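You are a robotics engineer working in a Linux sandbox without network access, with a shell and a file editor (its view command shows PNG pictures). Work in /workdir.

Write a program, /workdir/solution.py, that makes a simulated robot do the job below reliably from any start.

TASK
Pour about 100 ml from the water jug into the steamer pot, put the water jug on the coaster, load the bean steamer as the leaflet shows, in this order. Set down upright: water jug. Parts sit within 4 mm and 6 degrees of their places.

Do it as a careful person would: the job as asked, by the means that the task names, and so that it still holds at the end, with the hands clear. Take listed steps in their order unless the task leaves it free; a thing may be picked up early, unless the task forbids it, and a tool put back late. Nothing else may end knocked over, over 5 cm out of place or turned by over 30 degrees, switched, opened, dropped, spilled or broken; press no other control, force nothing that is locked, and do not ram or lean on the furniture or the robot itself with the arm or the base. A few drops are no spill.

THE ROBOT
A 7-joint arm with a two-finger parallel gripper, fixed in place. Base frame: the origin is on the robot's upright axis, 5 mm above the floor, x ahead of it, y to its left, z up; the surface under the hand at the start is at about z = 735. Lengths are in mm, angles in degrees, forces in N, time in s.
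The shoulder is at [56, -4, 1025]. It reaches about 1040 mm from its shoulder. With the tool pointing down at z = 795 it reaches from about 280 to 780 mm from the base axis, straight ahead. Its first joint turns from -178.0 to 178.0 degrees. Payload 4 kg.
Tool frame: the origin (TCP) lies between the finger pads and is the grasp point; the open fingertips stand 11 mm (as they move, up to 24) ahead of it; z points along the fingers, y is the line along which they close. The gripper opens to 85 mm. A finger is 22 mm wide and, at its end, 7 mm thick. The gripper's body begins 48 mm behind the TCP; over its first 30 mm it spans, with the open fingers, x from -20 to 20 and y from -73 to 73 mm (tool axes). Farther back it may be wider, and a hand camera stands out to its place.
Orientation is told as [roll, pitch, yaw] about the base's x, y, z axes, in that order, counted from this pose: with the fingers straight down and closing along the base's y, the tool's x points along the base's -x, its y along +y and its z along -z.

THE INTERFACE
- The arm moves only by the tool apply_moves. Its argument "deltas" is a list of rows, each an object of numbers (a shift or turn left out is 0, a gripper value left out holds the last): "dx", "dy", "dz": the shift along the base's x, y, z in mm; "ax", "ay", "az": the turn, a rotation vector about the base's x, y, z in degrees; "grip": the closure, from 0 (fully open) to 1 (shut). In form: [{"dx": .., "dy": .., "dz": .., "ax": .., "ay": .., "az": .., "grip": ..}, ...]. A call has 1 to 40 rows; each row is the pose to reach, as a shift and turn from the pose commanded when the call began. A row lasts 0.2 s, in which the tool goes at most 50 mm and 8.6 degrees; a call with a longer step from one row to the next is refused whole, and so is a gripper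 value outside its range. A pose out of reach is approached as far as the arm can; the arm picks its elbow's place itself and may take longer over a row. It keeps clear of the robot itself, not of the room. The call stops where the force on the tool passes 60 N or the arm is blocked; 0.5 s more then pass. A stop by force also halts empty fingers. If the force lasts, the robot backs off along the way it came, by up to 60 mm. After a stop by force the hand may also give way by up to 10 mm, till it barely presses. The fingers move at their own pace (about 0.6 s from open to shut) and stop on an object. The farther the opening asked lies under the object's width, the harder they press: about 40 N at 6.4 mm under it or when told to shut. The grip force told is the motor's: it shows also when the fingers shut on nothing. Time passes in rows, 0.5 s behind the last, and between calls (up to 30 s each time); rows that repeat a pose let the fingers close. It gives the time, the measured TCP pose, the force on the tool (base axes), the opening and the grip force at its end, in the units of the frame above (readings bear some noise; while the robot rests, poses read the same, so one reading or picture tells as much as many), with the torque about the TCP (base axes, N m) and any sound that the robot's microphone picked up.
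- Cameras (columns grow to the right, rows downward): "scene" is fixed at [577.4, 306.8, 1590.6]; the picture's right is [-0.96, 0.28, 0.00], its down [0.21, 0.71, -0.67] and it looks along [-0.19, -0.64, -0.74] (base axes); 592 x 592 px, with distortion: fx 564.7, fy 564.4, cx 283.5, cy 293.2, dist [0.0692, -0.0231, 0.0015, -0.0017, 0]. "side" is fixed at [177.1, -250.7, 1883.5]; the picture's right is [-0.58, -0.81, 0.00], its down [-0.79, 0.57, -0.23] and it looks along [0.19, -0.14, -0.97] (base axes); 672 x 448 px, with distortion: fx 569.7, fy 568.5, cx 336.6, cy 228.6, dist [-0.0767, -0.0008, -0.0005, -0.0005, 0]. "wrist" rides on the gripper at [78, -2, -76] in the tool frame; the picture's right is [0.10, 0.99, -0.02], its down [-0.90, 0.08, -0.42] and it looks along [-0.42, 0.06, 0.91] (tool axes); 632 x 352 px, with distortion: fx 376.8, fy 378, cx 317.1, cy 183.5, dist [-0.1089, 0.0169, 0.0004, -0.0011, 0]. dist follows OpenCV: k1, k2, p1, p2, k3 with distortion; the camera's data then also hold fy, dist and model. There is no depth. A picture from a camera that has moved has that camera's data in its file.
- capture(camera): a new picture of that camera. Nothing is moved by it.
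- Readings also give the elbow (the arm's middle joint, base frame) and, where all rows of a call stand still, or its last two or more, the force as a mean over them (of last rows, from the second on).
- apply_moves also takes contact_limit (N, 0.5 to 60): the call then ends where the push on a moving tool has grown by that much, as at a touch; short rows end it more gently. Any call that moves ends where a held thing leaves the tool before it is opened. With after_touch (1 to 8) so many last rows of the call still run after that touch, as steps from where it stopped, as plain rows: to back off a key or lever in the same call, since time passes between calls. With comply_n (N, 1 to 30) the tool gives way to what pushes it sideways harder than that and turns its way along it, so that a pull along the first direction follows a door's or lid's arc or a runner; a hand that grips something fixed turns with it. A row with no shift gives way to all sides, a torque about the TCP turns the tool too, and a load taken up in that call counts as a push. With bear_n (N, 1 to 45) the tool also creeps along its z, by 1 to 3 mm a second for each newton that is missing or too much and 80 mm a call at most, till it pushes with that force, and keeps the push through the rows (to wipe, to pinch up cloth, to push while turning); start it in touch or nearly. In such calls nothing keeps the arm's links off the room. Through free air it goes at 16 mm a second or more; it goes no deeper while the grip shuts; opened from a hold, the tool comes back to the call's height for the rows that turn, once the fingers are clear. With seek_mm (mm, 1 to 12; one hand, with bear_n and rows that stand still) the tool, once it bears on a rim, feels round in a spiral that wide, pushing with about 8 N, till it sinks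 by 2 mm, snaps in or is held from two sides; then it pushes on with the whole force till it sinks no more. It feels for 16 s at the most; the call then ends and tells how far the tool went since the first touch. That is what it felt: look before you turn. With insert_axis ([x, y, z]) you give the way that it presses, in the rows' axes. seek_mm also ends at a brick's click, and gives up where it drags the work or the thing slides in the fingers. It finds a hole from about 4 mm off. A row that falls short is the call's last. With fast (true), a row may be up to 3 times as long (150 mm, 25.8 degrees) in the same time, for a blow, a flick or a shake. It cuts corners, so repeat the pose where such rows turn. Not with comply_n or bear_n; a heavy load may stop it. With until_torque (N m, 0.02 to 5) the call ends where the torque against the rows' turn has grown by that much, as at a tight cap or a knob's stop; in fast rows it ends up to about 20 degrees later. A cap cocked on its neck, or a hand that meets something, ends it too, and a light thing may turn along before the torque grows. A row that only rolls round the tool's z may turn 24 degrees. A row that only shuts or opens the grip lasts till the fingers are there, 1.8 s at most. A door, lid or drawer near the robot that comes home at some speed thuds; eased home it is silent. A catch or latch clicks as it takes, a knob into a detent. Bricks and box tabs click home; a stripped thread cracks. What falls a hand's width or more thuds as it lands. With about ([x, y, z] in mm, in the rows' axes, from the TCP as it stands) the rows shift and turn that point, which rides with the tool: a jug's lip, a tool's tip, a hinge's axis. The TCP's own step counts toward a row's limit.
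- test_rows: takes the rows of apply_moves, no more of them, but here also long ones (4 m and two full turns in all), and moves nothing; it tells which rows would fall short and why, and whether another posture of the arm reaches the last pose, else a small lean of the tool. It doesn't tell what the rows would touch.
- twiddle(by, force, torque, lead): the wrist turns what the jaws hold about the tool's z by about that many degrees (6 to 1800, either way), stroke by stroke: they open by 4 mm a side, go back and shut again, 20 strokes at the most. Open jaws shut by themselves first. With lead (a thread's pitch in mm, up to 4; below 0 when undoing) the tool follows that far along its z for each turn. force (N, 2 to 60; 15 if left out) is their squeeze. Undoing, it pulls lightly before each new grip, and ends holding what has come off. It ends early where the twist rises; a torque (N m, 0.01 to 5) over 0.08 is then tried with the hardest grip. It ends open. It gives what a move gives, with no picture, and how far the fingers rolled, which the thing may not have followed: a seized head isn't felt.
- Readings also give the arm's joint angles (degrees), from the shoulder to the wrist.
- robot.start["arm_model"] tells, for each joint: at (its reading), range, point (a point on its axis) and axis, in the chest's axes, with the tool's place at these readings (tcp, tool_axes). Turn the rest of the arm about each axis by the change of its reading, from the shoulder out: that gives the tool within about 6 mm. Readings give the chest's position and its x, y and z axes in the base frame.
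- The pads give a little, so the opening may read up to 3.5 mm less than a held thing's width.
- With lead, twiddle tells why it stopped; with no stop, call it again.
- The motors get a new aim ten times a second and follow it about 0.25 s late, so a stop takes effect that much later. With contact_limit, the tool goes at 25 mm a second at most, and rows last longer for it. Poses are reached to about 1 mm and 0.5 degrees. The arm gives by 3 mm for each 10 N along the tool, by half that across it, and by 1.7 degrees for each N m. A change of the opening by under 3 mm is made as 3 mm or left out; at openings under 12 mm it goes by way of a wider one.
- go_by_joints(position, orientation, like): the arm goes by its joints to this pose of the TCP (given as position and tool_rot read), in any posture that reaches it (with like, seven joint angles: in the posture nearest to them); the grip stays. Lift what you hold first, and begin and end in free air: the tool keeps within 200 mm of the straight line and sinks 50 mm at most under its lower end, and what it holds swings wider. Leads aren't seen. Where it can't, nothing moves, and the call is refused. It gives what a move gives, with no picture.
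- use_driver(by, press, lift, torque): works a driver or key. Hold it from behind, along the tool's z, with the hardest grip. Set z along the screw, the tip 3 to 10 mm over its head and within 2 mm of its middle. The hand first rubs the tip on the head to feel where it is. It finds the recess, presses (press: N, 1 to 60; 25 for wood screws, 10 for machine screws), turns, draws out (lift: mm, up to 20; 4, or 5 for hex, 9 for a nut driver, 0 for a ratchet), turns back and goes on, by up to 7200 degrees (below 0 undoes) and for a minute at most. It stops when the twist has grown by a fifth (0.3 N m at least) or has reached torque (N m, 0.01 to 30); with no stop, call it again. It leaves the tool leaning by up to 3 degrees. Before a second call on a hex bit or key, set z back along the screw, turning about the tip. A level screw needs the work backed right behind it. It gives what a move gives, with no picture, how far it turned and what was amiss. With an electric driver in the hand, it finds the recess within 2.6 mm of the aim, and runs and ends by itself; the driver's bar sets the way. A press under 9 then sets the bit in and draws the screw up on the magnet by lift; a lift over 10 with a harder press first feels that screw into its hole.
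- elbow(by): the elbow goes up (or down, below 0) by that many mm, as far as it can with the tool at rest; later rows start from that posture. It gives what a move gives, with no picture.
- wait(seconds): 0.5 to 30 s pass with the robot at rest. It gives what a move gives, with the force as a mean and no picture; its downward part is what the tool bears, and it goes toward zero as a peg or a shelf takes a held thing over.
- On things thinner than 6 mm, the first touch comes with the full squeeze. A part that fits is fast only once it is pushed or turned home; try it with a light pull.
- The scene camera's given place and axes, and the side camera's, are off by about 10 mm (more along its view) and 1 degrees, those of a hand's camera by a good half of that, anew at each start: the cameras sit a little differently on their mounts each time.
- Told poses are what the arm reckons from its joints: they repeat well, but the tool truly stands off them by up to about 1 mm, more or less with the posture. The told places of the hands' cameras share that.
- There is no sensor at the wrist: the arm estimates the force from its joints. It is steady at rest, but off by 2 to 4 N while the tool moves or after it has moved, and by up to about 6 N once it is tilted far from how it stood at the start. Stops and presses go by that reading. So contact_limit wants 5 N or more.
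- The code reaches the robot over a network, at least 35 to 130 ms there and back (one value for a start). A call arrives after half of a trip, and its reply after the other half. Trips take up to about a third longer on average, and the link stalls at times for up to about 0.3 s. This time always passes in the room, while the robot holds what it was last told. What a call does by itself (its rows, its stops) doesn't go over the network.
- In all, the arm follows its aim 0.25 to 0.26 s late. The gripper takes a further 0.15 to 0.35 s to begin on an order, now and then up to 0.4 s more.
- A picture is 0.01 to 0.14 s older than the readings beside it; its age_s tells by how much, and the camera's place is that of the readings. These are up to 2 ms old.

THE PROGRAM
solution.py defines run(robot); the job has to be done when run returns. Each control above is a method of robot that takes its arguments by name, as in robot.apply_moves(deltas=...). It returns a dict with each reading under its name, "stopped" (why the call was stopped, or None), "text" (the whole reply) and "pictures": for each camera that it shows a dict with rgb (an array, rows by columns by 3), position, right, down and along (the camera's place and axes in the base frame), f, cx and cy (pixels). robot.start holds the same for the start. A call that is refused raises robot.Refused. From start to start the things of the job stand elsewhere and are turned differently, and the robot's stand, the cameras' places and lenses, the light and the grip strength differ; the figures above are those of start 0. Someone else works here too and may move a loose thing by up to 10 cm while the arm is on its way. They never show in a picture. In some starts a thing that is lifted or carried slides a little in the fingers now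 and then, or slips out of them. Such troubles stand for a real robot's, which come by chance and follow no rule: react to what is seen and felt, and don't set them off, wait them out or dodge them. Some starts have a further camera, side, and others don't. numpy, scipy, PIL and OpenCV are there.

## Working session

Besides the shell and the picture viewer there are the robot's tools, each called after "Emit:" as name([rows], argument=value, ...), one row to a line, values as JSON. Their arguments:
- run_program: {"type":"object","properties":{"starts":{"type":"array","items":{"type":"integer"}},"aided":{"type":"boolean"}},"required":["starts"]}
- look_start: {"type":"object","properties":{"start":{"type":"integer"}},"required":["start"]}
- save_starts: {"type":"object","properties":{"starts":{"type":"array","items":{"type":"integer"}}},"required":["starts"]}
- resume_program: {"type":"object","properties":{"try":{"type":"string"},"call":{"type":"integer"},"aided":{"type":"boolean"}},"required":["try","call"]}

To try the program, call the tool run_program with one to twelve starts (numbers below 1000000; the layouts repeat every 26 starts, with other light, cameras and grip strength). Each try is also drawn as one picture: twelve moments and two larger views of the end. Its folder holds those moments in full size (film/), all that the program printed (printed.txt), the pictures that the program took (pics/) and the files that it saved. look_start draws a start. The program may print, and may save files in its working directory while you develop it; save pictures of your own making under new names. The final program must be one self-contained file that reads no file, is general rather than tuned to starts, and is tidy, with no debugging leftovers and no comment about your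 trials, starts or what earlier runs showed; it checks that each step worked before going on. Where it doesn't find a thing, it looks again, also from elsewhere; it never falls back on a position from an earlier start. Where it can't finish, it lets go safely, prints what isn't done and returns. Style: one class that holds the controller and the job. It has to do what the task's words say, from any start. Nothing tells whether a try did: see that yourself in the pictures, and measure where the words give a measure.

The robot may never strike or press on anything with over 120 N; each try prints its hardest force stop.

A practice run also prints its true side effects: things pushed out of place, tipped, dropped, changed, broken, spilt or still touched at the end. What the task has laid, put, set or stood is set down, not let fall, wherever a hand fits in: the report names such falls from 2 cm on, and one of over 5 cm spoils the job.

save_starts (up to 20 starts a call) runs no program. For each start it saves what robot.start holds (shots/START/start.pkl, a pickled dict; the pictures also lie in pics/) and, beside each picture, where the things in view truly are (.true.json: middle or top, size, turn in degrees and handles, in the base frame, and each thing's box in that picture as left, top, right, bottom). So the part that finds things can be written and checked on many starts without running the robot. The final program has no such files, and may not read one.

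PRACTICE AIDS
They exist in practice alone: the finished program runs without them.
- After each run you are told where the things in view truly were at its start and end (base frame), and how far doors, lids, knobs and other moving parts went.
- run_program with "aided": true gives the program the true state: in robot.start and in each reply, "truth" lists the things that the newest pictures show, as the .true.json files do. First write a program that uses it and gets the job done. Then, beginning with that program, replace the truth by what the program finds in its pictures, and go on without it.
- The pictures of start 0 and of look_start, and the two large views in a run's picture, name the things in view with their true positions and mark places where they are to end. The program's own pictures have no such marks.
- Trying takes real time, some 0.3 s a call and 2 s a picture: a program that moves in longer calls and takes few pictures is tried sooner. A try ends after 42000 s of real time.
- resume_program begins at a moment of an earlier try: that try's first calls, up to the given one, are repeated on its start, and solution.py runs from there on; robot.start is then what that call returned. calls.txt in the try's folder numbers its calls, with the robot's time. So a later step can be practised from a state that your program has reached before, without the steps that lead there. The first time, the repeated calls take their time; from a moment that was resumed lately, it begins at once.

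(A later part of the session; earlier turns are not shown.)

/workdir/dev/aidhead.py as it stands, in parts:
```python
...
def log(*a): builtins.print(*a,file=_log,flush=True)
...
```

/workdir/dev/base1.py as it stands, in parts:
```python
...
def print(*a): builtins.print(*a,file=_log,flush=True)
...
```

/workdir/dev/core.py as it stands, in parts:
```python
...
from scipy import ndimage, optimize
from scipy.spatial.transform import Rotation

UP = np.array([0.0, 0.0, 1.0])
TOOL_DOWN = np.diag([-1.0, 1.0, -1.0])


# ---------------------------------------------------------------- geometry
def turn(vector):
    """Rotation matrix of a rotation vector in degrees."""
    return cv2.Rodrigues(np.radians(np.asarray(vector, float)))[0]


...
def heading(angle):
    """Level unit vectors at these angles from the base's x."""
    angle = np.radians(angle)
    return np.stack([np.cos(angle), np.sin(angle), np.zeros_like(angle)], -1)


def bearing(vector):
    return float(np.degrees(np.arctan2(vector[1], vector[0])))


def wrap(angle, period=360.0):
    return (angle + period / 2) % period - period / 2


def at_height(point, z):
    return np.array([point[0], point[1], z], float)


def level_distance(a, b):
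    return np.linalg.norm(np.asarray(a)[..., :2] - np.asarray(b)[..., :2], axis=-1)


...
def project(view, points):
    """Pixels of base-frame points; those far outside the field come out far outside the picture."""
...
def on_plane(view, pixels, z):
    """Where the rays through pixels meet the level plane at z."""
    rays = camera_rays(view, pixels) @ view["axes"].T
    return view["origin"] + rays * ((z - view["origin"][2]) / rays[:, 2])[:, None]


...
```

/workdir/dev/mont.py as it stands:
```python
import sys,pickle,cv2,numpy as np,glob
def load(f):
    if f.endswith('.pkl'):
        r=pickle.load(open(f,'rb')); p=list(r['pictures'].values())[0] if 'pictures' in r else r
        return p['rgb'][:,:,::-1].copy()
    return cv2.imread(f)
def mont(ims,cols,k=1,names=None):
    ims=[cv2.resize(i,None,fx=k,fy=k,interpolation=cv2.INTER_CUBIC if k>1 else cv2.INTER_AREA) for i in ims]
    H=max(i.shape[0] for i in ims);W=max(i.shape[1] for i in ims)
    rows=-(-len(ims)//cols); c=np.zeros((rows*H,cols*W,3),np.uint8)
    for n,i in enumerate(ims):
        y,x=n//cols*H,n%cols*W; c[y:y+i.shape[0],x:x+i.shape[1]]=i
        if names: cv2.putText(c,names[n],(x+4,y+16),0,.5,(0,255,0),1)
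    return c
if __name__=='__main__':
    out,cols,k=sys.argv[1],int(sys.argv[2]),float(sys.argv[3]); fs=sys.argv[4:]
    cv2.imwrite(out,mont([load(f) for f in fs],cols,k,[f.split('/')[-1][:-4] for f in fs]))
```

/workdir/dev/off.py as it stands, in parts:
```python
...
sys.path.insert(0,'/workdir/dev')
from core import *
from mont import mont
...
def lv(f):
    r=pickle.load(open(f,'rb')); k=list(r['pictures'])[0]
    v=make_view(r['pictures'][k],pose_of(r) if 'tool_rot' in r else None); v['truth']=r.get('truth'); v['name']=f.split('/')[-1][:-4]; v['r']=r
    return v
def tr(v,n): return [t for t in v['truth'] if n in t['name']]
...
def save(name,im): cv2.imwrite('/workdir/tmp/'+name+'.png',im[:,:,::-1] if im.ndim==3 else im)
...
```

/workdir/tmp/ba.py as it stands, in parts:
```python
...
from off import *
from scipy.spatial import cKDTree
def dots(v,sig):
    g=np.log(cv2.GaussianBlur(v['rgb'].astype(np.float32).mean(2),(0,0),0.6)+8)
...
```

```bash
cd /workdir; cat > dev/vision.py <<'E'


# ---------------------------------------------------------------- the basket's holes

def hole_pattern():
    return np.vstack([radius * heading((np.arange(count) + 0.5) * 360 / count) for radius, count in HOLE_RINGS])


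def dark_dots(view, sigma):
    """Pixels of small round dark spots."""
    image = cv2.GaussianBlur(np.log(view["rgb"].astype(np.float32).mean(2) + 10), (0, 0), sigma)
    xx, yy, xy = (cv2.Sobel(image, -1, *order) / 4 for order in ((2, 0), (0, 2), (1, 1)))
    mean, spread = (xx + yy) / 2, np.hypot((xx - yy) / 2, xy)
    roundness = (mean - spread) * sigma ** 2
    peaks = (roundness == cv2.dilate(roundness, np.ones((5, 5)))) & (roundness > 0.025) & (spread < 0.6 * mean)
    y, x = np.nonzero(peaks[2:-2, 2:-2])
    y, x = y + 2, x + 2
    shifts = [(after - before) / 2 / np.maximum(2 * mean[y, x] - after - before, 1e-9)
              for before, after in ((mean[y, x - 1], mean[y, x + 1]), (mean[y - 1, x], mean[y + 1, x]))]
    return np.column_stack([x, y]) + np.clip(np.column_stack(shifts), -1, 1)


def match_holes(view, z, near=None, reach=130.0, least=30):
    """The holes of a basket floor at about height z, as points of the pattern and their pixels; or None."""
    scale = view["lens"][0, 0] / (view["origin"][2] - z)
    pixels = dark_dots(view, float(np.clip(1.05 * scale, 1.0, 3.0)))
    if len(pixels) < least:
        return None
    dots = on_plane(view, pixels, z)[:, :2]
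    keep = level_distance(dots, view["origin"]) < 600 if near is None else level_distance(dots, near) < reach + 65
    pixels, dots = pixels[keep], dots[keep]
    if len(dots) < least:
        return None
    corner = dots.min(0) - 70
    votes = np.zeros((dots.max(0) - corner + 70).astype(int), np.float32)
    votes[tuple(np.round(dots - corner).astype(int).T)] = 1
    radius = np.hypot(*np.mgrid[-70:71, -70:71])
    rings = sum(np.exp(-0.5 * ((radius - ring) / 1.8) ** 2) for ring, _ in HOLE_RINGS) - 0.35 * (radius < 70)
    votes = cv2.filter2D(votes, -1, rings.astype(np.float32))
    middle = corner + np.unravel_index(votes.argmax(), votes.shape)
    tree, pattern = cKDTree(dots), hole_pattern()
    guesses = np.array([(pattern @ turn([0, 0, yaw]).T)[:, :2] + middle for yaw in range(90)])
    guess = guesses[np.minimum(tree.query(guesses)[0], 4).sum(1).argmin()]
    for limit in (3.5, 2.5, 1.5, 1.0, 0.7):
        distance, index = tree.query(guess)
        good = distance < limit
        if good.sum() < least:
            return None
        warp = cv2.findHomography(pattern[good, :2], dots[index[good]])[0]
        if warp is None:
            return None
        guess = cv2.perspectiveTransform(pattern[None, :, :2].copy(), warp)[0]
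    return pattern[good], pixels[index[good]]


def level_pattern(view, holes, z):
    """Middle and yaw of matched holes, for a level floor at height z."""
    pattern, seen = holes[0], on_plane(view, holes[1], z)
    a, b = pattern - pattern.mean(0), seen - seen.mean(0)
    yaw = bearing([(a * b).sum(), np.cross(a, b)[:, 2].sum()])
    return seen.mean(0) - turn([0, 0, yaw]) @ pattern.mean(0), yaw


def pattern_pose(view, holes, z):
    """Middle and axes of matched holes, for a floor that may lean."""
    middle, yaw = level_pattern(view, holes, z)

    def error(x):
        return (project(view, holes[0] @ (turn(x[3:]) @ turn([0, 0, yaw])).T + middle + x[:3]) - holes[1]).ravel()

    x = optimize.least_squares(error, np.zeros(6), loss="soft_l1", f_scale=0.3).x
    return middle + x[:3], turn(x[3:]) @ turn([0, 0, yaw])


def remounted(view, error):
    """A wrist view with its camera shifted (tool axes) and turned (camera axes) by a mounting error."""
    return {**view, "origin": view["origin"] + view["pose"][1] @ error[:3], "axes": view["axes"] @ turn(error[3:6])}


def calibrate(sightings, z):
    """From (view, holes) pairs of one basket: the mounting error, the floor's middle and each view's misfit."""
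    middle, yaw = level_pattern(*sightings[0], z)
    patterns = [holes[0] @ turn([0, 0, 90 * round((level_pattern(view, holes, z)[1] - yaw) / 90)]).T
                for view, holes in sightings]
    mount_spread, arm_spread = np.array([5, 5, 5, 0.7, 0.7, 0.7]), np.array([0.4, 0.4, 0.4, 0.05, 0.05, 0.05])

    def error(x):
        parts = [x[:6] / mount_spread, x[10:]]
        for (view, holes), pattern, slack in zip(sightings, patterns, x[10:].reshape(-1, 6)):
            points = pattern @ turn([0, 0, yaw + x[9]]).T + middle + x[6:9]
            parts.append((project(remounted(view, x[:6] + slack * arm_spread), points) - holes[1]).ravel() / 0.3)
        return np.concatenate(parts)

    x = optimize.least_squares(error, np.zeros(10 + 6 * len(sightings)), method="lm").x
    return x[:6], middle + x[6:9], np.linalg.norm(x[10:].reshape(-1, 6), axis=1)
E
python3 - <<'E'
s=open('dev/core.py').read()
s=s.replace("from scipy.spatial.transform","from scipy.spatial import cKDTree\nfrom scipy.spatial.transform")
s=s.replace("TOOL_DOWN = np.diag([-1.0, 1.0, -1.0])\n","TOOL_DOWN = np.diag([-1.0, 1.0, -1.0])\nHOLE_RINGS = ((14, 8), (26, 12), (38, 20), (50, 24), (62, 32))\n")
open('dev/core.py','w').write(s)
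s=open('dev/off.py').read()
s=s.replace("from core import *","exec(open('/workdir/dev/core.py').read()+open('/workdir/dev/vision.py').read())")
open('dev/off.py','w').write(s)
E
cat > tmp/c.py <<'E'
import sys;sys.path.insert(0,'dev')
from off import *
import time
for run in sorted(glob.glob('runs/008*')):
    S=[lv(f) for f in sorted(glob.glob(run+'/v*survey.pkl'))];V=[lv(f) for f in sorted(glob.glob(run+'/v*cal.pkl'))]
    ns=[]
    for v in S:
        h=match_holes(v,744); ns.append(0 if h is None else len(h[0]))
    cs=[tr(v,'basket')[0]['centre'] for v in V]
    if cs[0]!=cs[-1]: print(cs)
    V=[v for v,c in zip(V,cs) if c==cs[-1]]
    t=tr(V[0],'basket')[0];t0=time.time()
    si=[(v,match_holes(v,744,t['centre'])) for v in V]
    e,m,f=calibrate(si,744);np.save(run+'/he.npy',np.r_[e,m[2]-4])
    y=level_pattern(remounted(si[0][0],e),si[0][1],m[2])[1]
    print(run[-2:],ns,min(len(h[0]) for v,h in si),e,m-at_height(t['centre'],t['foot_top_z'][0]+4),round(wrap(y-t['yaw'],90),1),f.max().round(1),round(time.time()-t0,1))
ims=[lv(f)['rgb'] for f in sorted(glob.glob('runs/008*/v03*'))]
save('a',mont(ims,3,.8,[f[-2:] for f in sorted(glob.glob('runs/008*'))]))
for f in sorted(glob.glob('runs/008_start30/v*.pkl')):
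    v=lv(f)
    if tr(v,'basket'): print(v['name'],v['r']['t'],tr(v,'basket')[0]['centre'][0],end='; ')
E
python3 tmp/c.py; grep -h -A1 '^joints\|^\[.*\] \[\|\] None\|^None' runs/008*/log.txt | grep -v '^--' | sed 's/F \[.*q \[/q [/' | grep -v joints | cut -c1-150
```

```text
15 [96, 81, 61, 0, 0] 77 [ 4.8   0.91  0.94 -0.18  0.33  0.14] [-0.29 -0.63 -1.33] 0.0 2.8 0.2
[-64.   70.4   0.   41.8 111.  -77.3 -74.9] [-58.7  84.1   0.   34.2 107.5 -70.8 -70.6] [-58.7  84.1   0.   34.2 -72.5  70.8 109.4]
pre t 98.5 [603.2, -532.4, 834.9] [-4.6, 64.7, -177.5] q [-89, 98, -93, 61, 47, 42, 59] stopped in row 15: the arm was blocked; the commanded pose is 
[-105.1   78.9    0.    22.1  112.8  -80.7  -85.8] None None
pre t 100.1 [137.4, -795.2, 819.2] [-9.0, 65.7, 149.7] q [-104, 88, 4, 18, 107, -79, -80]  
[-62.1  57.1   0.   75.2 100.1 -64.6 -56.6] [-56.2  72.3   0.   67.5  92.1 -59.7 -48.7] [-56.2  72.3   0.   67.5 -87.9  59.7 131.3]
pre t 108.5 [608.1, -446.4, 815.6] [-8.6, 65.4, -174.8] q [-61, 67, 0, 73, 95, -63, -47]  
[-94.6  46.9   0.   96.8  55.5 -39.6 -36.1] [-90.7  65.6   0.   83.   46.2 -41.1 -28.2] [ -90.7   65.6    0.    83.  -133.8   41.1  151.8]
pre t 97.4 [163.9, -735.2, 833.0] [-8.7, 65.9, 111.3] q [-94, 58, 1, 96, 46, -47, -24]  
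[-58.5  46.4   0.  101.6  57.3 -44.4 -33. ] [-54.   65.2   0.   88.3  47.7 -46.  -25. ] [ -54.    65.2    0.    88.3 -132.3   46.   155. ]
pre t 102.7 [574.6, -492.1, 822.0] [-9.1, 65.7, 152.0] q [-58, 59, 0, 99, 50, -51, -21]  
[-90.8  46.8   0.  102.3  26.8 -37.2 -18.5] [-88.7  66.3   0.   86.4  22.  -40.1 -14.7] [ -88.7   66.3    0.    86.4 -158.    40.1  165.3]
pre t 101.7 [133.7, -739.4, 817.1] [-8.4, 65.6, 97.4] q [-90, 59, 1, 100, 22, -47, -13]  
[-33.   40.9   0.  117.1 -35.1 -47.2   9.8] [-36.7  61.4   0.  103.6 -27.6 -52.5   3.7] None
pre t 94.2 [529.1, -459.3, 824.7] [-8.7, 65.9, 110.2] q [-33, 55, 0, 116, -29, -59, 0]  
[-57.6  41.8   0.  114.6  33.1 -45.4 -17.7] [-54.3  62.1   0.  100.7  26.2 -50.3 -12.1] [ -54.3   62.1    0.   100.7 -153.8   50.3  167.9]
pre t 104.5 [516.2, -495.1, 824.1] [-9.5, 65.6, 137.2] q [-56, 56, 1, 113, 28, -57, -11]  
[-51.9  40.6   0.  123.3  48.  -54.6 -16.8] [-46.   61.5   0.  111.   37.8 -60.   -8.9] None
pre t 92.1 [560.1, -335.9, 816.1] [-8.6, 65.6, 160.3] q [-52, 56, 0, 121, 42, -64, -5]  
[-68.9  54.    0.   80.6  89.4 -54.1 -55. ] [-63.4  70.5   0.   70.   80.7 -50.9 -47.2] [-63.4  70.5   0.   70.  -99.3  50.9 132.8]
pre t 105.1 [544.2, -557.6, 825.5] [-8.8, 65.6, 164.3] q [-69, 64, 0, 79, 83, -54, -44]  
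[-35.5  39.9   0.  121.3  35.4 -50.  -15.6] [-31.3  60.8   0.  108.   27.6 -56.   -9.5] None
pre t 89.2 [643.8, -247.0, 823.9] [-8.5, 65.7, 164.3] q [-35, 55, 0, 119, 30, -62, -6]  
[-55.8  42.7   0.  111.7  70.7 -54.6 -30.3] [-49.1  61.8   0.  102.   57.9 -56.5 -18.8] [ -49.1   61.8    0.   102.  -122.1   56.5  161.2]
pre t 94.4 [580.2, -341.1, 824.3] [-8.4, 65.7, 172.6] q [-56, 56, -1, 110, 63, -58, -16]  Traceback (most recent call last):
  File "/workdir/tmp/c.py", line 14, in <module>
    e,m,f=calibrate(si,744);np.save(run+'/he.npy',np.r_[e,m[2]-4])
          ~~~~~~~~~^^^^^^^^
  File "<string>", line 191, in calibrate
  File "<string>", line 167, in level_pattern
TypeError: 'NoneType' object is not subscriptable
```

View /workdir/tmp/a.png

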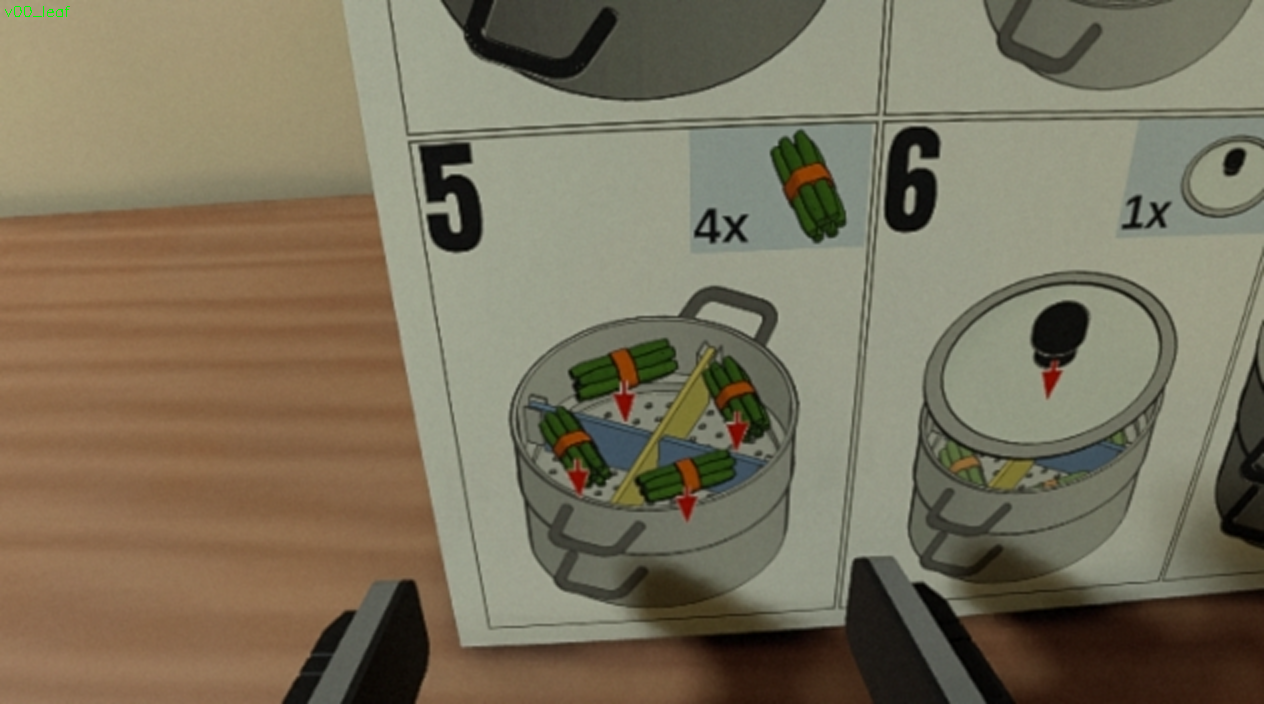

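```bash
cd /workdir && ls && ls dev tmp runs && cat dev/core.py && cat dev/vision.py
```

```text
dev
pics
runs
shots
solution.py
start0
tmp
dev:
aidhead.py
base0.py
base1.py
core.py
mont.py
motion.py
off.py
run1.py
run2.py
run3.py
run4.py
run5.py
vision.py

runs:
002_start12
003_start12
003_start27
003_start29
004_start27
004_start29
005_start29
006_start29
007_start29
008_start15
008_start26
008_start27
008_start28
008_start30
008_start31
008_start32
008_start33
008_start34
008_start35
008_start36
008_start37

tmp:
a.png
b.png
ba.py
c.py
g.py
h.py
m.py
scene.png
side.png
wrist.png
import cv2
import numpy as np
from scipy import ndimage, optimize
from scipy.spatial import cKDTree
from scipy.spatial.transform import Rotation

UP = np.array([0.0, 0.0, 1.0])
TOOL_DOWN = np.diag([-1.0, 1.0, -1.0])
HOLE_RINGS = ((14, 8), (26, 12), (38, 20), (50, 24), (62, 32))


# ---------------------------------------------------------------- geometry

def turn(vector):
    """Rotation matrix of a rotation vector in degrees."""
    return cv2.Rodrigues(np.radians(np.asarray(vector, float)))[0]


def turn_vector(matrix):
    return Rotation.from_matrix(matrix).as_rotvec(degrees=True)


def heading(angle):
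    """Level unit vectors at these angles from the base's x."""
    angle = np.radians(angle)
    return np.stack([np.cos(angle), np.sin(angle), np.zeros_like(angle)], -1)


def bearing(vector):
    return float(np.degrees(np.arctan2(vector[1], vector[0])))


def wrap(angle, period=360.0):
    return (angle + period / 2) % period - period / 2


def at_height(point, z):
    return np.array([point[0], point[1], z], float)


def level_distance(a, b):
    return np.linalg.norm(np.asarray(a)[..., :2] - np.asarray(b)[..., :2], axis=-1)


def tool_axes(yaw, pitch=0.0, roll=0.0):
    """Tool pointing down with its x (the camera's side) at yaw; pitch swings the fingers toward x, roll about x."""
    return turn([0, 0, yaw]) @ turn([0, -pitch, 0]) @ turn([roll, 0, 0]) @ np.diag([1.0, -1.0, -1.0])


def pose_of(reading):
    rotation = Rotation.from_euler("xyz", reading["tool_rot"], degrees=True).as_matrix()
    return np.array(reading["position"], float), rotation @ TOOL_DOWN


# ---------------------------------------------------------------- cameras

def make_view(picture, pose=None):
    """A picture with its camera's data; pose is the tool's, for the wrist camera."""
    return {"rgb": np.ascontiguousarray(picture["rgb"]), "pose": pose,
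            "origin": np.array(picture["position"], float),
            "axes": np.stack([picture["right"], picture["down"], picture["along"]], 1).astype(float),
            "lens": np.array([[picture["f"], 0, picture["cx"]], [0, picture.get("fy", picture["f"]), picture["cy"]],
                              [0, 0, 1.0]]),
            "dist": np.array(picture.get("dist", np.zeros(5)), float)}


def project(view, points):
    """Pixels of base-frame points; those far outside the field come out far outside the picture."""
    local = (np.asarray(points, float) - view["origin"]) @ view["axes"]
    depth = np.maximum(local[..., 2], 1e-3)
    x, y = local[..., 0] / depth, local[..., 1] / depth
    k1, k2, p1, p2, k3 = view["dist"]
    r2 = np.minimum(x * x + y * y, 2.5)
    near = r2 < 2.5
    radial = 1 + r2 * (k1 + r2 * (k2 + r2 * k3))
    u = x * radial + near * (2 * p1 * x * y + p2 * (r2 + 2 * x * x))
    v = y * radial + near * (p1 * (r2 + 2 * y * y) + 2 * p2 * x * y)
    lens = view["lens"]
    return np.stack([u * lens[0, 0] + lens[0, 2], v * lens[1, 1] + lens[1, 2]], -1)


def camera_rays(view, pixels):
    """Unit rays through pixels, in the camera's axes."""
    flat = cv2.undistortPointsIter(np.asarray(pixels, float).reshape(-1, 1, 2), view["lens"], view["dist"],
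                                   None, None, (cv2.TERM_CRITERIA_COUNT, 20, 0))[:, 0]
    rays = np.column_stack([flat, np.ones(len(flat))])
    return rays / np.linalg.norm(rays, axis=1, keepdims=True)


def on_plane(view, pixels, z):
    """Where the rays through pixels meet the level plane at z."""
    rays = camera_rays(view, pixels) @ view["axes"].T
    return view["origin"] + rays * ((z - view["origin"][2]) / rays[:, 2])[:, None]


def sample(image, pixels):
    """Bilinear values of an image at pixels of any shape; zero outside."""
    flat = np.clip(pixels.reshape(-1, 2), -10, 5000).astype(np.float32)
    count = len(flat)
    flat = np.resize(flat, (-(-count // 1024), 1024, 2))
    values = cv2.remap(image, flat, None, cv2.INTER_LINEAR)
    return values.reshape((-1,) + image.shape[2:])[:count].reshape(pixels.shape[:-1] + image.shape[2:])


def eased(seconds):
    """Shares of a way, one to a row, that take about that long at full pace and ease in and out."""
    count = max(int(np.ceil(seconds / 0.2)), 1)
    pace = np.r_[0.33, 0.67, np.ones(max(count - 2, 0)), 0.67, 0.33] if count > 1 else np.array([0.6, 0.4])
    return np.cumsum(pace) / pace.sum()


# ---------------------------------------------------------------- the basket's holes

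def hole_pattern():
    return np.vstack([radius * heading((np.arange(count) + 0.5) * 360 / count) for radius, count in HOLE_RINGS])


def dark_dots(view, sigma):
    """Pixels of small round dark spots."""
    image = cv2.GaussianBlur(np.log(view["rgb"].astype(np.float32).mean(2) + 10), (0, 0), sigma)
    xx, yy, xy = (cv2.Sobel(image, -1, *order) / 4 for order in ((2, 0), (0, 2), (1, 1)))
    mean, spread = (xx + yy) / 2, np.hypot((xx - yy) / 2, xy)
    roundness = (mean - spread) * sigma ** 2
    peaks = (roundness == cv2.dilate(roundness, np.ones((5, 5)))) & (roundness > 0.025) & (spread < 0.6 * mean)
    y, x = np.nonzero(peaks[2:-2, 2:-2])
    y, x = y + 2, x + 2
    shifts = [(after - before) / 2 / np.maximum(2 * mean[y, x] - after - before, 1e-9)
              for before, after in ((mean[y, x - 1], mean[y, x + 1]), (mean[y - 1, x], mean[y + 1, x]))]
    return np.column_stack([x, y]) + np.clip(np.column_stack(shifts), -1, 1)


def match_holes(view, z, near=None, reach=130.0, least=30):
    """The holes of a basket floor at about height z, as points of the pattern and their pixels; or None."""
    scale = view["lens"][0, 0] / (view["origin"][2] - z)
    pixels = dark_dots(view, float(np.clip(1.05 * scale, 1.0, 3.0)))
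    if len(pixels) < least:
        return None
    dots = on_plane(view, pixels, z)[:, :2]
    keep = level_distance(dots, view["origin"]) < 600 if near is None else level_distance(dots, near) < reach + 65
    pixels, dots = pixels[keep], dots[keep]
    if len(dots) < least:
        return None
    corner = dots.min(0) - 70
    votes = np.zeros((dots.max(0) - corner + 70).astype(int), np.float32)
    votes[tuple(np.round(dots - corner).astype(int).T)] = 1
    radius = np.hypot(*np.mgrid[-70:71, -70:71])
    rings = sum(np.exp(-0.5 * ((radius - ring) / 1.8) ** 2) for ring, _ in HOLE_RINGS) - 0.35 * (radius < 70)
    votes = cv2.filter2D(votes, -1, rings.astype(np.float32))
    middle = corner + np.unravel_index(votes.argmax(), votes.shape)
    tree, pattern = cKDTree(dots), hole_pattern()
    guesses = np.array([(pattern @ turn([0, 0, yaw]).T)[:, :2] + middle for yaw in range(90)])
    guess = guesses[np.minimum(tree.query(guesses)[0], 4).sum(1).argmin()]
    for limit in (3.5, 2.5, 1.5, 1.0, 0.7):
        distance, index = tree.query(guess)
        good = distance < limit
        if good.sum() < least:
            return None
        warp = cv2.findHomography(pattern[good, :2], dots[index[good]])[0]
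        if warp is None:
            return None
        guess = cv2.perspectiveTransform(pattern[None, :, :2].copy(), warp)[0]
    return pattern[good], pixels[index[good]]


def level_pattern(view, holes, z):
    """Middle and yaw of matched holes, for a level floor at height z."""
    pattern, seen = holes[0], on_plane(view, holes[1], z)
    a, b = pattern - pattern.mean(0), seen - seen.mean(0)
    yaw = bearing([(a * b).sum(), np.cross(a, b)[:, 2].sum()])
    return seen.mean(0) - turn([0, 0, yaw]) @ pattern.mean(0), yaw


def pattern_pose(view, holes, z):
    """Middle and axes of matched holes, for a floor that may lean."""
    middle, yaw = level_pattern(view, holes, z)

    def error(x):
        return (project(view, holes[0] @ (turn(x[3:]) @ turn([0, 0, yaw])).T + middle + x[:3]) - holes[1]).ravel()

    x = optimize.least_squares(error, np.zeros(6), loss="soft_l1", f_scale=0.3).x
    return middle + x[:3], turn(x[3:]) @ turn([0, 0, yaw])


def remounted(view, error):
    """A wrist view with its camera shifted (tool axes) and turned (camera axes) by a mounting error."""
    return {**view, "origin": view["origin"] + view["pose"][1] @ error[:3], "axes": view["axes"] @ turn(error[3:6])}


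def calibrate(sightings, z):
    """From (view, holes) pairs of one basket: the mounting error, the floor's middle and each view's misfit."""
    middle, yaw = level_pattern(*sightings[0], z)
    patterns = [holes[0] @ turn([0, 0, 90 * round((level_pattern(view, holes, z)[1] - yaw) / 90)]).T
                for view, holes in sightings]
    mount_spread, arm_spread = np.array([5, 5, 5, 0.7, 0.7, 0.7]), np.array([0.4, 0.4, 0.4, 0.05, 0.05, 0.05])

    def error(x):
        parts = [x[:6] / mount_spread, x[10:]]
        for (view, holes), pattern, slack in zip(sightings, patterns, x[10:].reshape(-1, 6)):
            points = pattern @ turn([0, 0, yaw + x[9]]).T + middle + x[6:9]
            parts.append((project(remounted(view, x[:6] + slack * arm_spread), points) - holes[1]).ravel() / 0.3)
        return np.concatenate(parts)

    x = optimize.least_squares(error, np.zeros(10 + 6 * len(sightings)), method="lm").x
    return x[:6], middle + x[6:9], np.linalg.norm(x[10:].reshape(-1, 6), axis=1)
```

```bash
cd /workdir && cat dev/motion.py dev/aidhead.py dev/off.py tmp/c.py
```

```text
    # ------------------------------------------------------------ the arm

    @property
    def position(self):
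        return pose_of(self.reading)[0]

    @property
    def axes(self):
        return pose_of(self.reading)[1]

    @property
    def opening(self):
        return self.reading["grip_width"]

    def azimuth(self, point):
        return bearing(np.asarray(point) - self.shoulder)

    def posture(self, position, axes, wrist_sign=1):
        """Elbow-up joint angles for a pose, or None where they come near a limit."""
        upper, fore, hand = self.links
        wrist = position - hand * axes[:, 2] - self.shoulder
        span = np.linalg.norm(wrist)
        q4 = np.arccos(np.clip((span ** 2 - upper ** 2 - fore ** 2) / (2 * upper * fore), -1, 1))
        q2 = np.arccos(wrist[2] / span) - np.arctan2(fore * np.sin(q4), upper + fore * np.cos(q4))
        q1, q2, q4 = bearing(wrist), np.degrees(q2), np.degrees(q4)
        rest = turn([0, -q2 - q4, 0]) @ turn([0, 0, -q1]) @ axes @ np.diag([-1.0, -1.0, 1.0])
        q5 = -bearing(wrist_sign * rest[:2, 2])
        q6 = wrist_sign * np.degrees(np.arccos(np.clip(rest[2, 2], -1, 1)))
        q7 = -bearing(wrist_sign * rest[2, :2] * [-1, 1])
        if not (16 < q4 < 138 and abs(q5) < 165 and abs(q6) < 112 and abs(q7) < 168):
            return None
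        return np.array([q1, q2, 0.0, q4, q5, q6, q7])

    def follow(self, poses, **options):
        """Run through poses, one to a row. Tells why the arm stopped, or None."""
        start, start_axes = self.position, self.axes
        for first in range(0, len(poses), 40):
            chunk = poses[first:first + 40]
            rows = [dict(zip(("dx", "dy", "dz", "ax", "ay", "az"),
                             map(float, np.r_[position - start, turn_vector(axes @ start_axes.T)])))
                    for position, axes in chunk]
            self.reading = self.robot.apply_moves(deltas=rows, **options)
            start, start_axes = chunk[-1]
            if self.reading["stopped"]:
                return self.reading["stopped"]
            if np.linalg.norm(self.position - start) > 15:
                return "the arm fell short"
        return None

    def glide(self, position, axes=None, speed=100.0, spin=30.0, **options):
        """Go straight to a pose, easing in and out. Tells why the arm stopped, or None."""
        start, start_axes = self.position, self.axes
        shift = position - start
        swing = np.zeros(3) if axes is None else turn_vector(axes @ start_axes.T)
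        seconds = max(np.linalg.norm(shift) / speed, np.linalg.norm(swing) / spin)
        return self.follow([(start + f * shift, turn(f * swing) @ start_axes) for f in eased(seconds)], **options)

    def polar(self, position, axes):
        """A pose as azimuth, radius, height, yaw from the azimuth and the two parts of the tool's lean."""
        tip_axis = np.cross(-UP, axes[:, 2])
        lean = np.degrees(np.arctan2(np.linalg.norm(tip_axis), -axes[2, 2]))
        swing = tip_axis / max(np.linalg.norm(tip_axis), 1e-9) * lean
        yaw = bearing((turn(-swing) @ axes)[:, 0])
        azimuth = self.azimuth(position)
        return np.r_[azimuth, level_distance(position, self.shoulder), position[2], wrap(yaw - azimuth),
                     (turn([0, 0, -yaw]) @ swing)[:2]]

    def sweep(self, position, axes, speed=200.0, spin=36.0):
        """Go to a pose on an arc round the shoulder, turning the hand the way that its joint allows."""
        first, last = self.polar(self.position, self.axes), self.polar(position, axes)

        def pose(share):
            azimuth, radius, z, yaw, lean_x, lean_y = first + share * (last - first)
            return (at_height(self.shoulder + radius * heading(azimuth), z),
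                    turn([0, 0, azimuth + yaw]) @ turn([lean_x, lean_y, 0]) @ tool_axes(0))

        probes = [pose(share) for share in np.linspace(0, 1, 11)]
        seconds = 10 * max(max(np.linalg.norm(b[0] - a[0]) / speed, np.linalg.norm(turn_vector(b[1] @ a[1].T)) / spin)
                           for a, b in zip(probes, probes[1:]))
        return self.follow([pose(share) for share in eased(seconds)])

    def raise_elbow(self):
        if abs(self.reading["joint angles"][2]) > 12:
            try:
                self.reading = self.robot.elbow(by=200)
            except self.robot.Refused:
                pass

    def travel(self, position, axes, height, **pace):
        """Go to a pose, crossing over the table no lower than a height."""
        stop = None
        if level_distance(position, self.position) > 30 or np.linalg.norm(turn_vector(axes @ self.axes.T)) > 15:
            if self.position[2] < height - 5:
                stop = self.glide(at_height(self.position, height), speed=150)
            stop = stop or self.sweep(at_height(position, max(height, position[2])), axes, **pace)
            if not stop:
                self.raise_elbow()
        if not stop and np.linalg.norm(position - self.position) > 1.5:
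            stop = self.glide(position, axes, speed=130)
        if stop:
            raise RuntimeError(f"a move was stopped: {stop}")

    def set_opening(self, width):
        self.reading = self.robot.apply_moves(deltas=[{"grip": float(np.clip(1 - width / 85.0, 0, 1))}])
        return self.opening
import pickle,builtins
_log=open('log.txt','w')
def log(*a): builtins.print(*a,file=_log,flush=True)
np.set_printoptions(precision=1,suppress=True,linewidth=200)
class A:
    def __init__(s,robot):
        s.robot=robot; s.n=0; s.reading=robot.wait(seconds=0.5)
        s.shoulder=np.array([60,0,1024.8]); s.links=(420.8,314.4,309.5)
        r=robot.start if 'arm_model' in robot.start else robot.capture(camera='wrist')
        v=make_view(r['pictures']['wrist'])
        s.cp=s.axes.T@(v['origin']-s.position); s.cR=s.axes.T@v['axes']
        s.truth=robot.start.get('truth') if 'arm_model' in robot.start else robot.capture(camera='scene')['truth']+robot.capture(camera='side')['truth']
    def T(s,name): return [t for t in s.truth if name in t['name']]
    def C(s,name): return np.array(s.T(name)[0]['centre'])
    def show(s,tag):
        r=s.reading
        extra={k:v for k,v in r.items() if k not in ('stopped','text','t','position','tool_rot','force','moment','grip_width','grip_force','joint angles','elbow','chest position','chest axes','truth','pictures','arm_model') and 'joints allow' not in k}
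        log(tag,'t',r['t'],r['position'],r['tool_rot'],'F',r['force'],'M',r['moment'],'w',r['grip_width'],r['grip_force'],'q',[int(x) for x in r['joint angles']],r['stopped'] or '',extra or '')
    def snap(s,name,cam='wrist',what=None):
        r={**s.reading,**s.robot.capture(camera=cam)}
        pickle.dump(r,open(f'v{s.n:02d}_{name}.pkl','wb')); s.n+=1
        if what:
            for t in r['truth']:
                if what in t['name']: log('   ',name,{k:v for k,v in t.items() if k not in ('box','size','handles')})
        return r
    def look(s,target,dist,yaw,pitch=25,roll=0,name='x',what=None):
        R=tool_axes(yaw,pitch,roll); cam=np.array(target,float)-dist*(R@s.cR[:,2])
        s.travel(cam-R@s.cp,R,900); return s.snap(name,what=what)
    def home(s,az):
        s.reading=s.robot.go_by_joints(position=(np.array([60,0,1100])+450*heading(az)).tolist(),orientation=[0,0,float(wrap(az+180))],like=[az,15,0,75,0,90,0]); s.show('home')
    def joints(s,p,R,q):
        s.reading=s.robot.go_by_joints(position=list(map(float,p)),orientation=Rotation.from_matrix(R@TOOL_DOWN).as_euler('xyz',degrees=True).tolist(),like=list(map(float,q))); s.show('joints')
import sys,glob,pickle,json
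sys.path.insert(0,'/workdir/dev')
exec(open('/workdir/dev/core.py').read()+open('/workdir/dev/vision.py').read())
from mont import mont
np.set_printoptions(precision=2,suppress=True,linewidth=160)
def lv(f):
    r=pickle.load(open(f,'rb')); k=list(r['pictures'])[0]
    v=make_view(r['pictures'][k],pose_of(r) if 'tool_rot' in r else None); v['truth']=r.get('truth'); v['name']=f.split('/')[-1][:-4]; v['r']=r
    return v
def tr(v,n): return [t for t in v['truth'] if n in t['name']]
def bright(im,target=110):
    im=im.astype(np.float32); return np.clip(im*target/max(np.percentile(im,70),1),0,255).astype(np.uint8)
def save(name,im): cv2.imwrite('/workdir/tmp/'+name+'.png',im[:,:,::-1] if im.ndim==3 else im)
def fix(v,x):
    w=dict(v);p,R=v['pose'];w['origin']=v['origin']+R@x[:3];w['axes']=v['axes']@turn(x[3:6]);return w
def rect(v,o,ex,ey,xr,yr,k=4,grid=10,gain=110):
    xs=np.arange(xr[0],xr[1],1/k);ys=np.arange(yr[1],yr[0],-1/k)
    P=np.array(o,float)+xs[None,:,None]*ex+ys[:,None,None]*ey
    im=cv2.remap(v['rgb'],project(v,P).astype(np.float32),None,cv2.INTER_CUBIC);im=bright(im,gain)
    if grid:
        for x in range(-300,300,grid):
            for y in range(-300,300,grid):
                cv2.circle(im,(int((x-xr[0])*k),int((yr[1]-y)*k)),1 if x and y else 2,(255,255,0) if x%50 and y%50 else (0,255,0),-1)
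    return im
import sys;sys.path.insert(0,'dev')
from off import *
import time
for run in sorted(glob.glob('runs/008*')):
    S=[lv(f) for f in sorted(glob.glob(run+'/v*survey.pkl'))];V=[lv(f) for f in sorted(glob.glob(run+'/v*cal.pkl'))]
    ns=[]
    for v in S:
        h=match_holes(v,744); ns.append(0 if h is None else len(h[0]))
    cs=[tr(v,'basket')[0]['centre'] for v in V]
    if cs[0]!=cs[-1]: print(cs)
    V=[v for v,c in zip(V,cs) if c==cs[-1]]
    t=tr(V[0],'basket')[0];t0=time.time()
    si=[(v,match_holes(v,744,t['centre'])) for v in V]
    e,m,f=calibrate(si,744);np.save(run+'/he.npy',np.r_[e,m[2]-4])
    y=level_pattern(remounted(si[0][0],e),si[0][1],m[2])[1]
    print(run[-2:],ns,min(len(h[0]) for v,h in si),e,m-at_height(t['centre'],t['foot_top_z'][0]+4),round(wrap(y-t['yaw'],90),1),f.max().round(1),round(time.time()-t0,1))
ims=[lv(f)['rgb'] for f in sorted(glob.glob('runs/008*/v03*'))]
save('a',mont(ims,3,.8,[f[-2:] for f in sorted(glob.glob('runs/008*'))]))
for f in sorted(glob.glob('runs/008_start30/v*.pkl')):
    v=lv(f)
    if tr(v,'basket'): print(v['name'],v['r']['t'],tr(v,'basket')[0]['centre'][0],end='; ')
```

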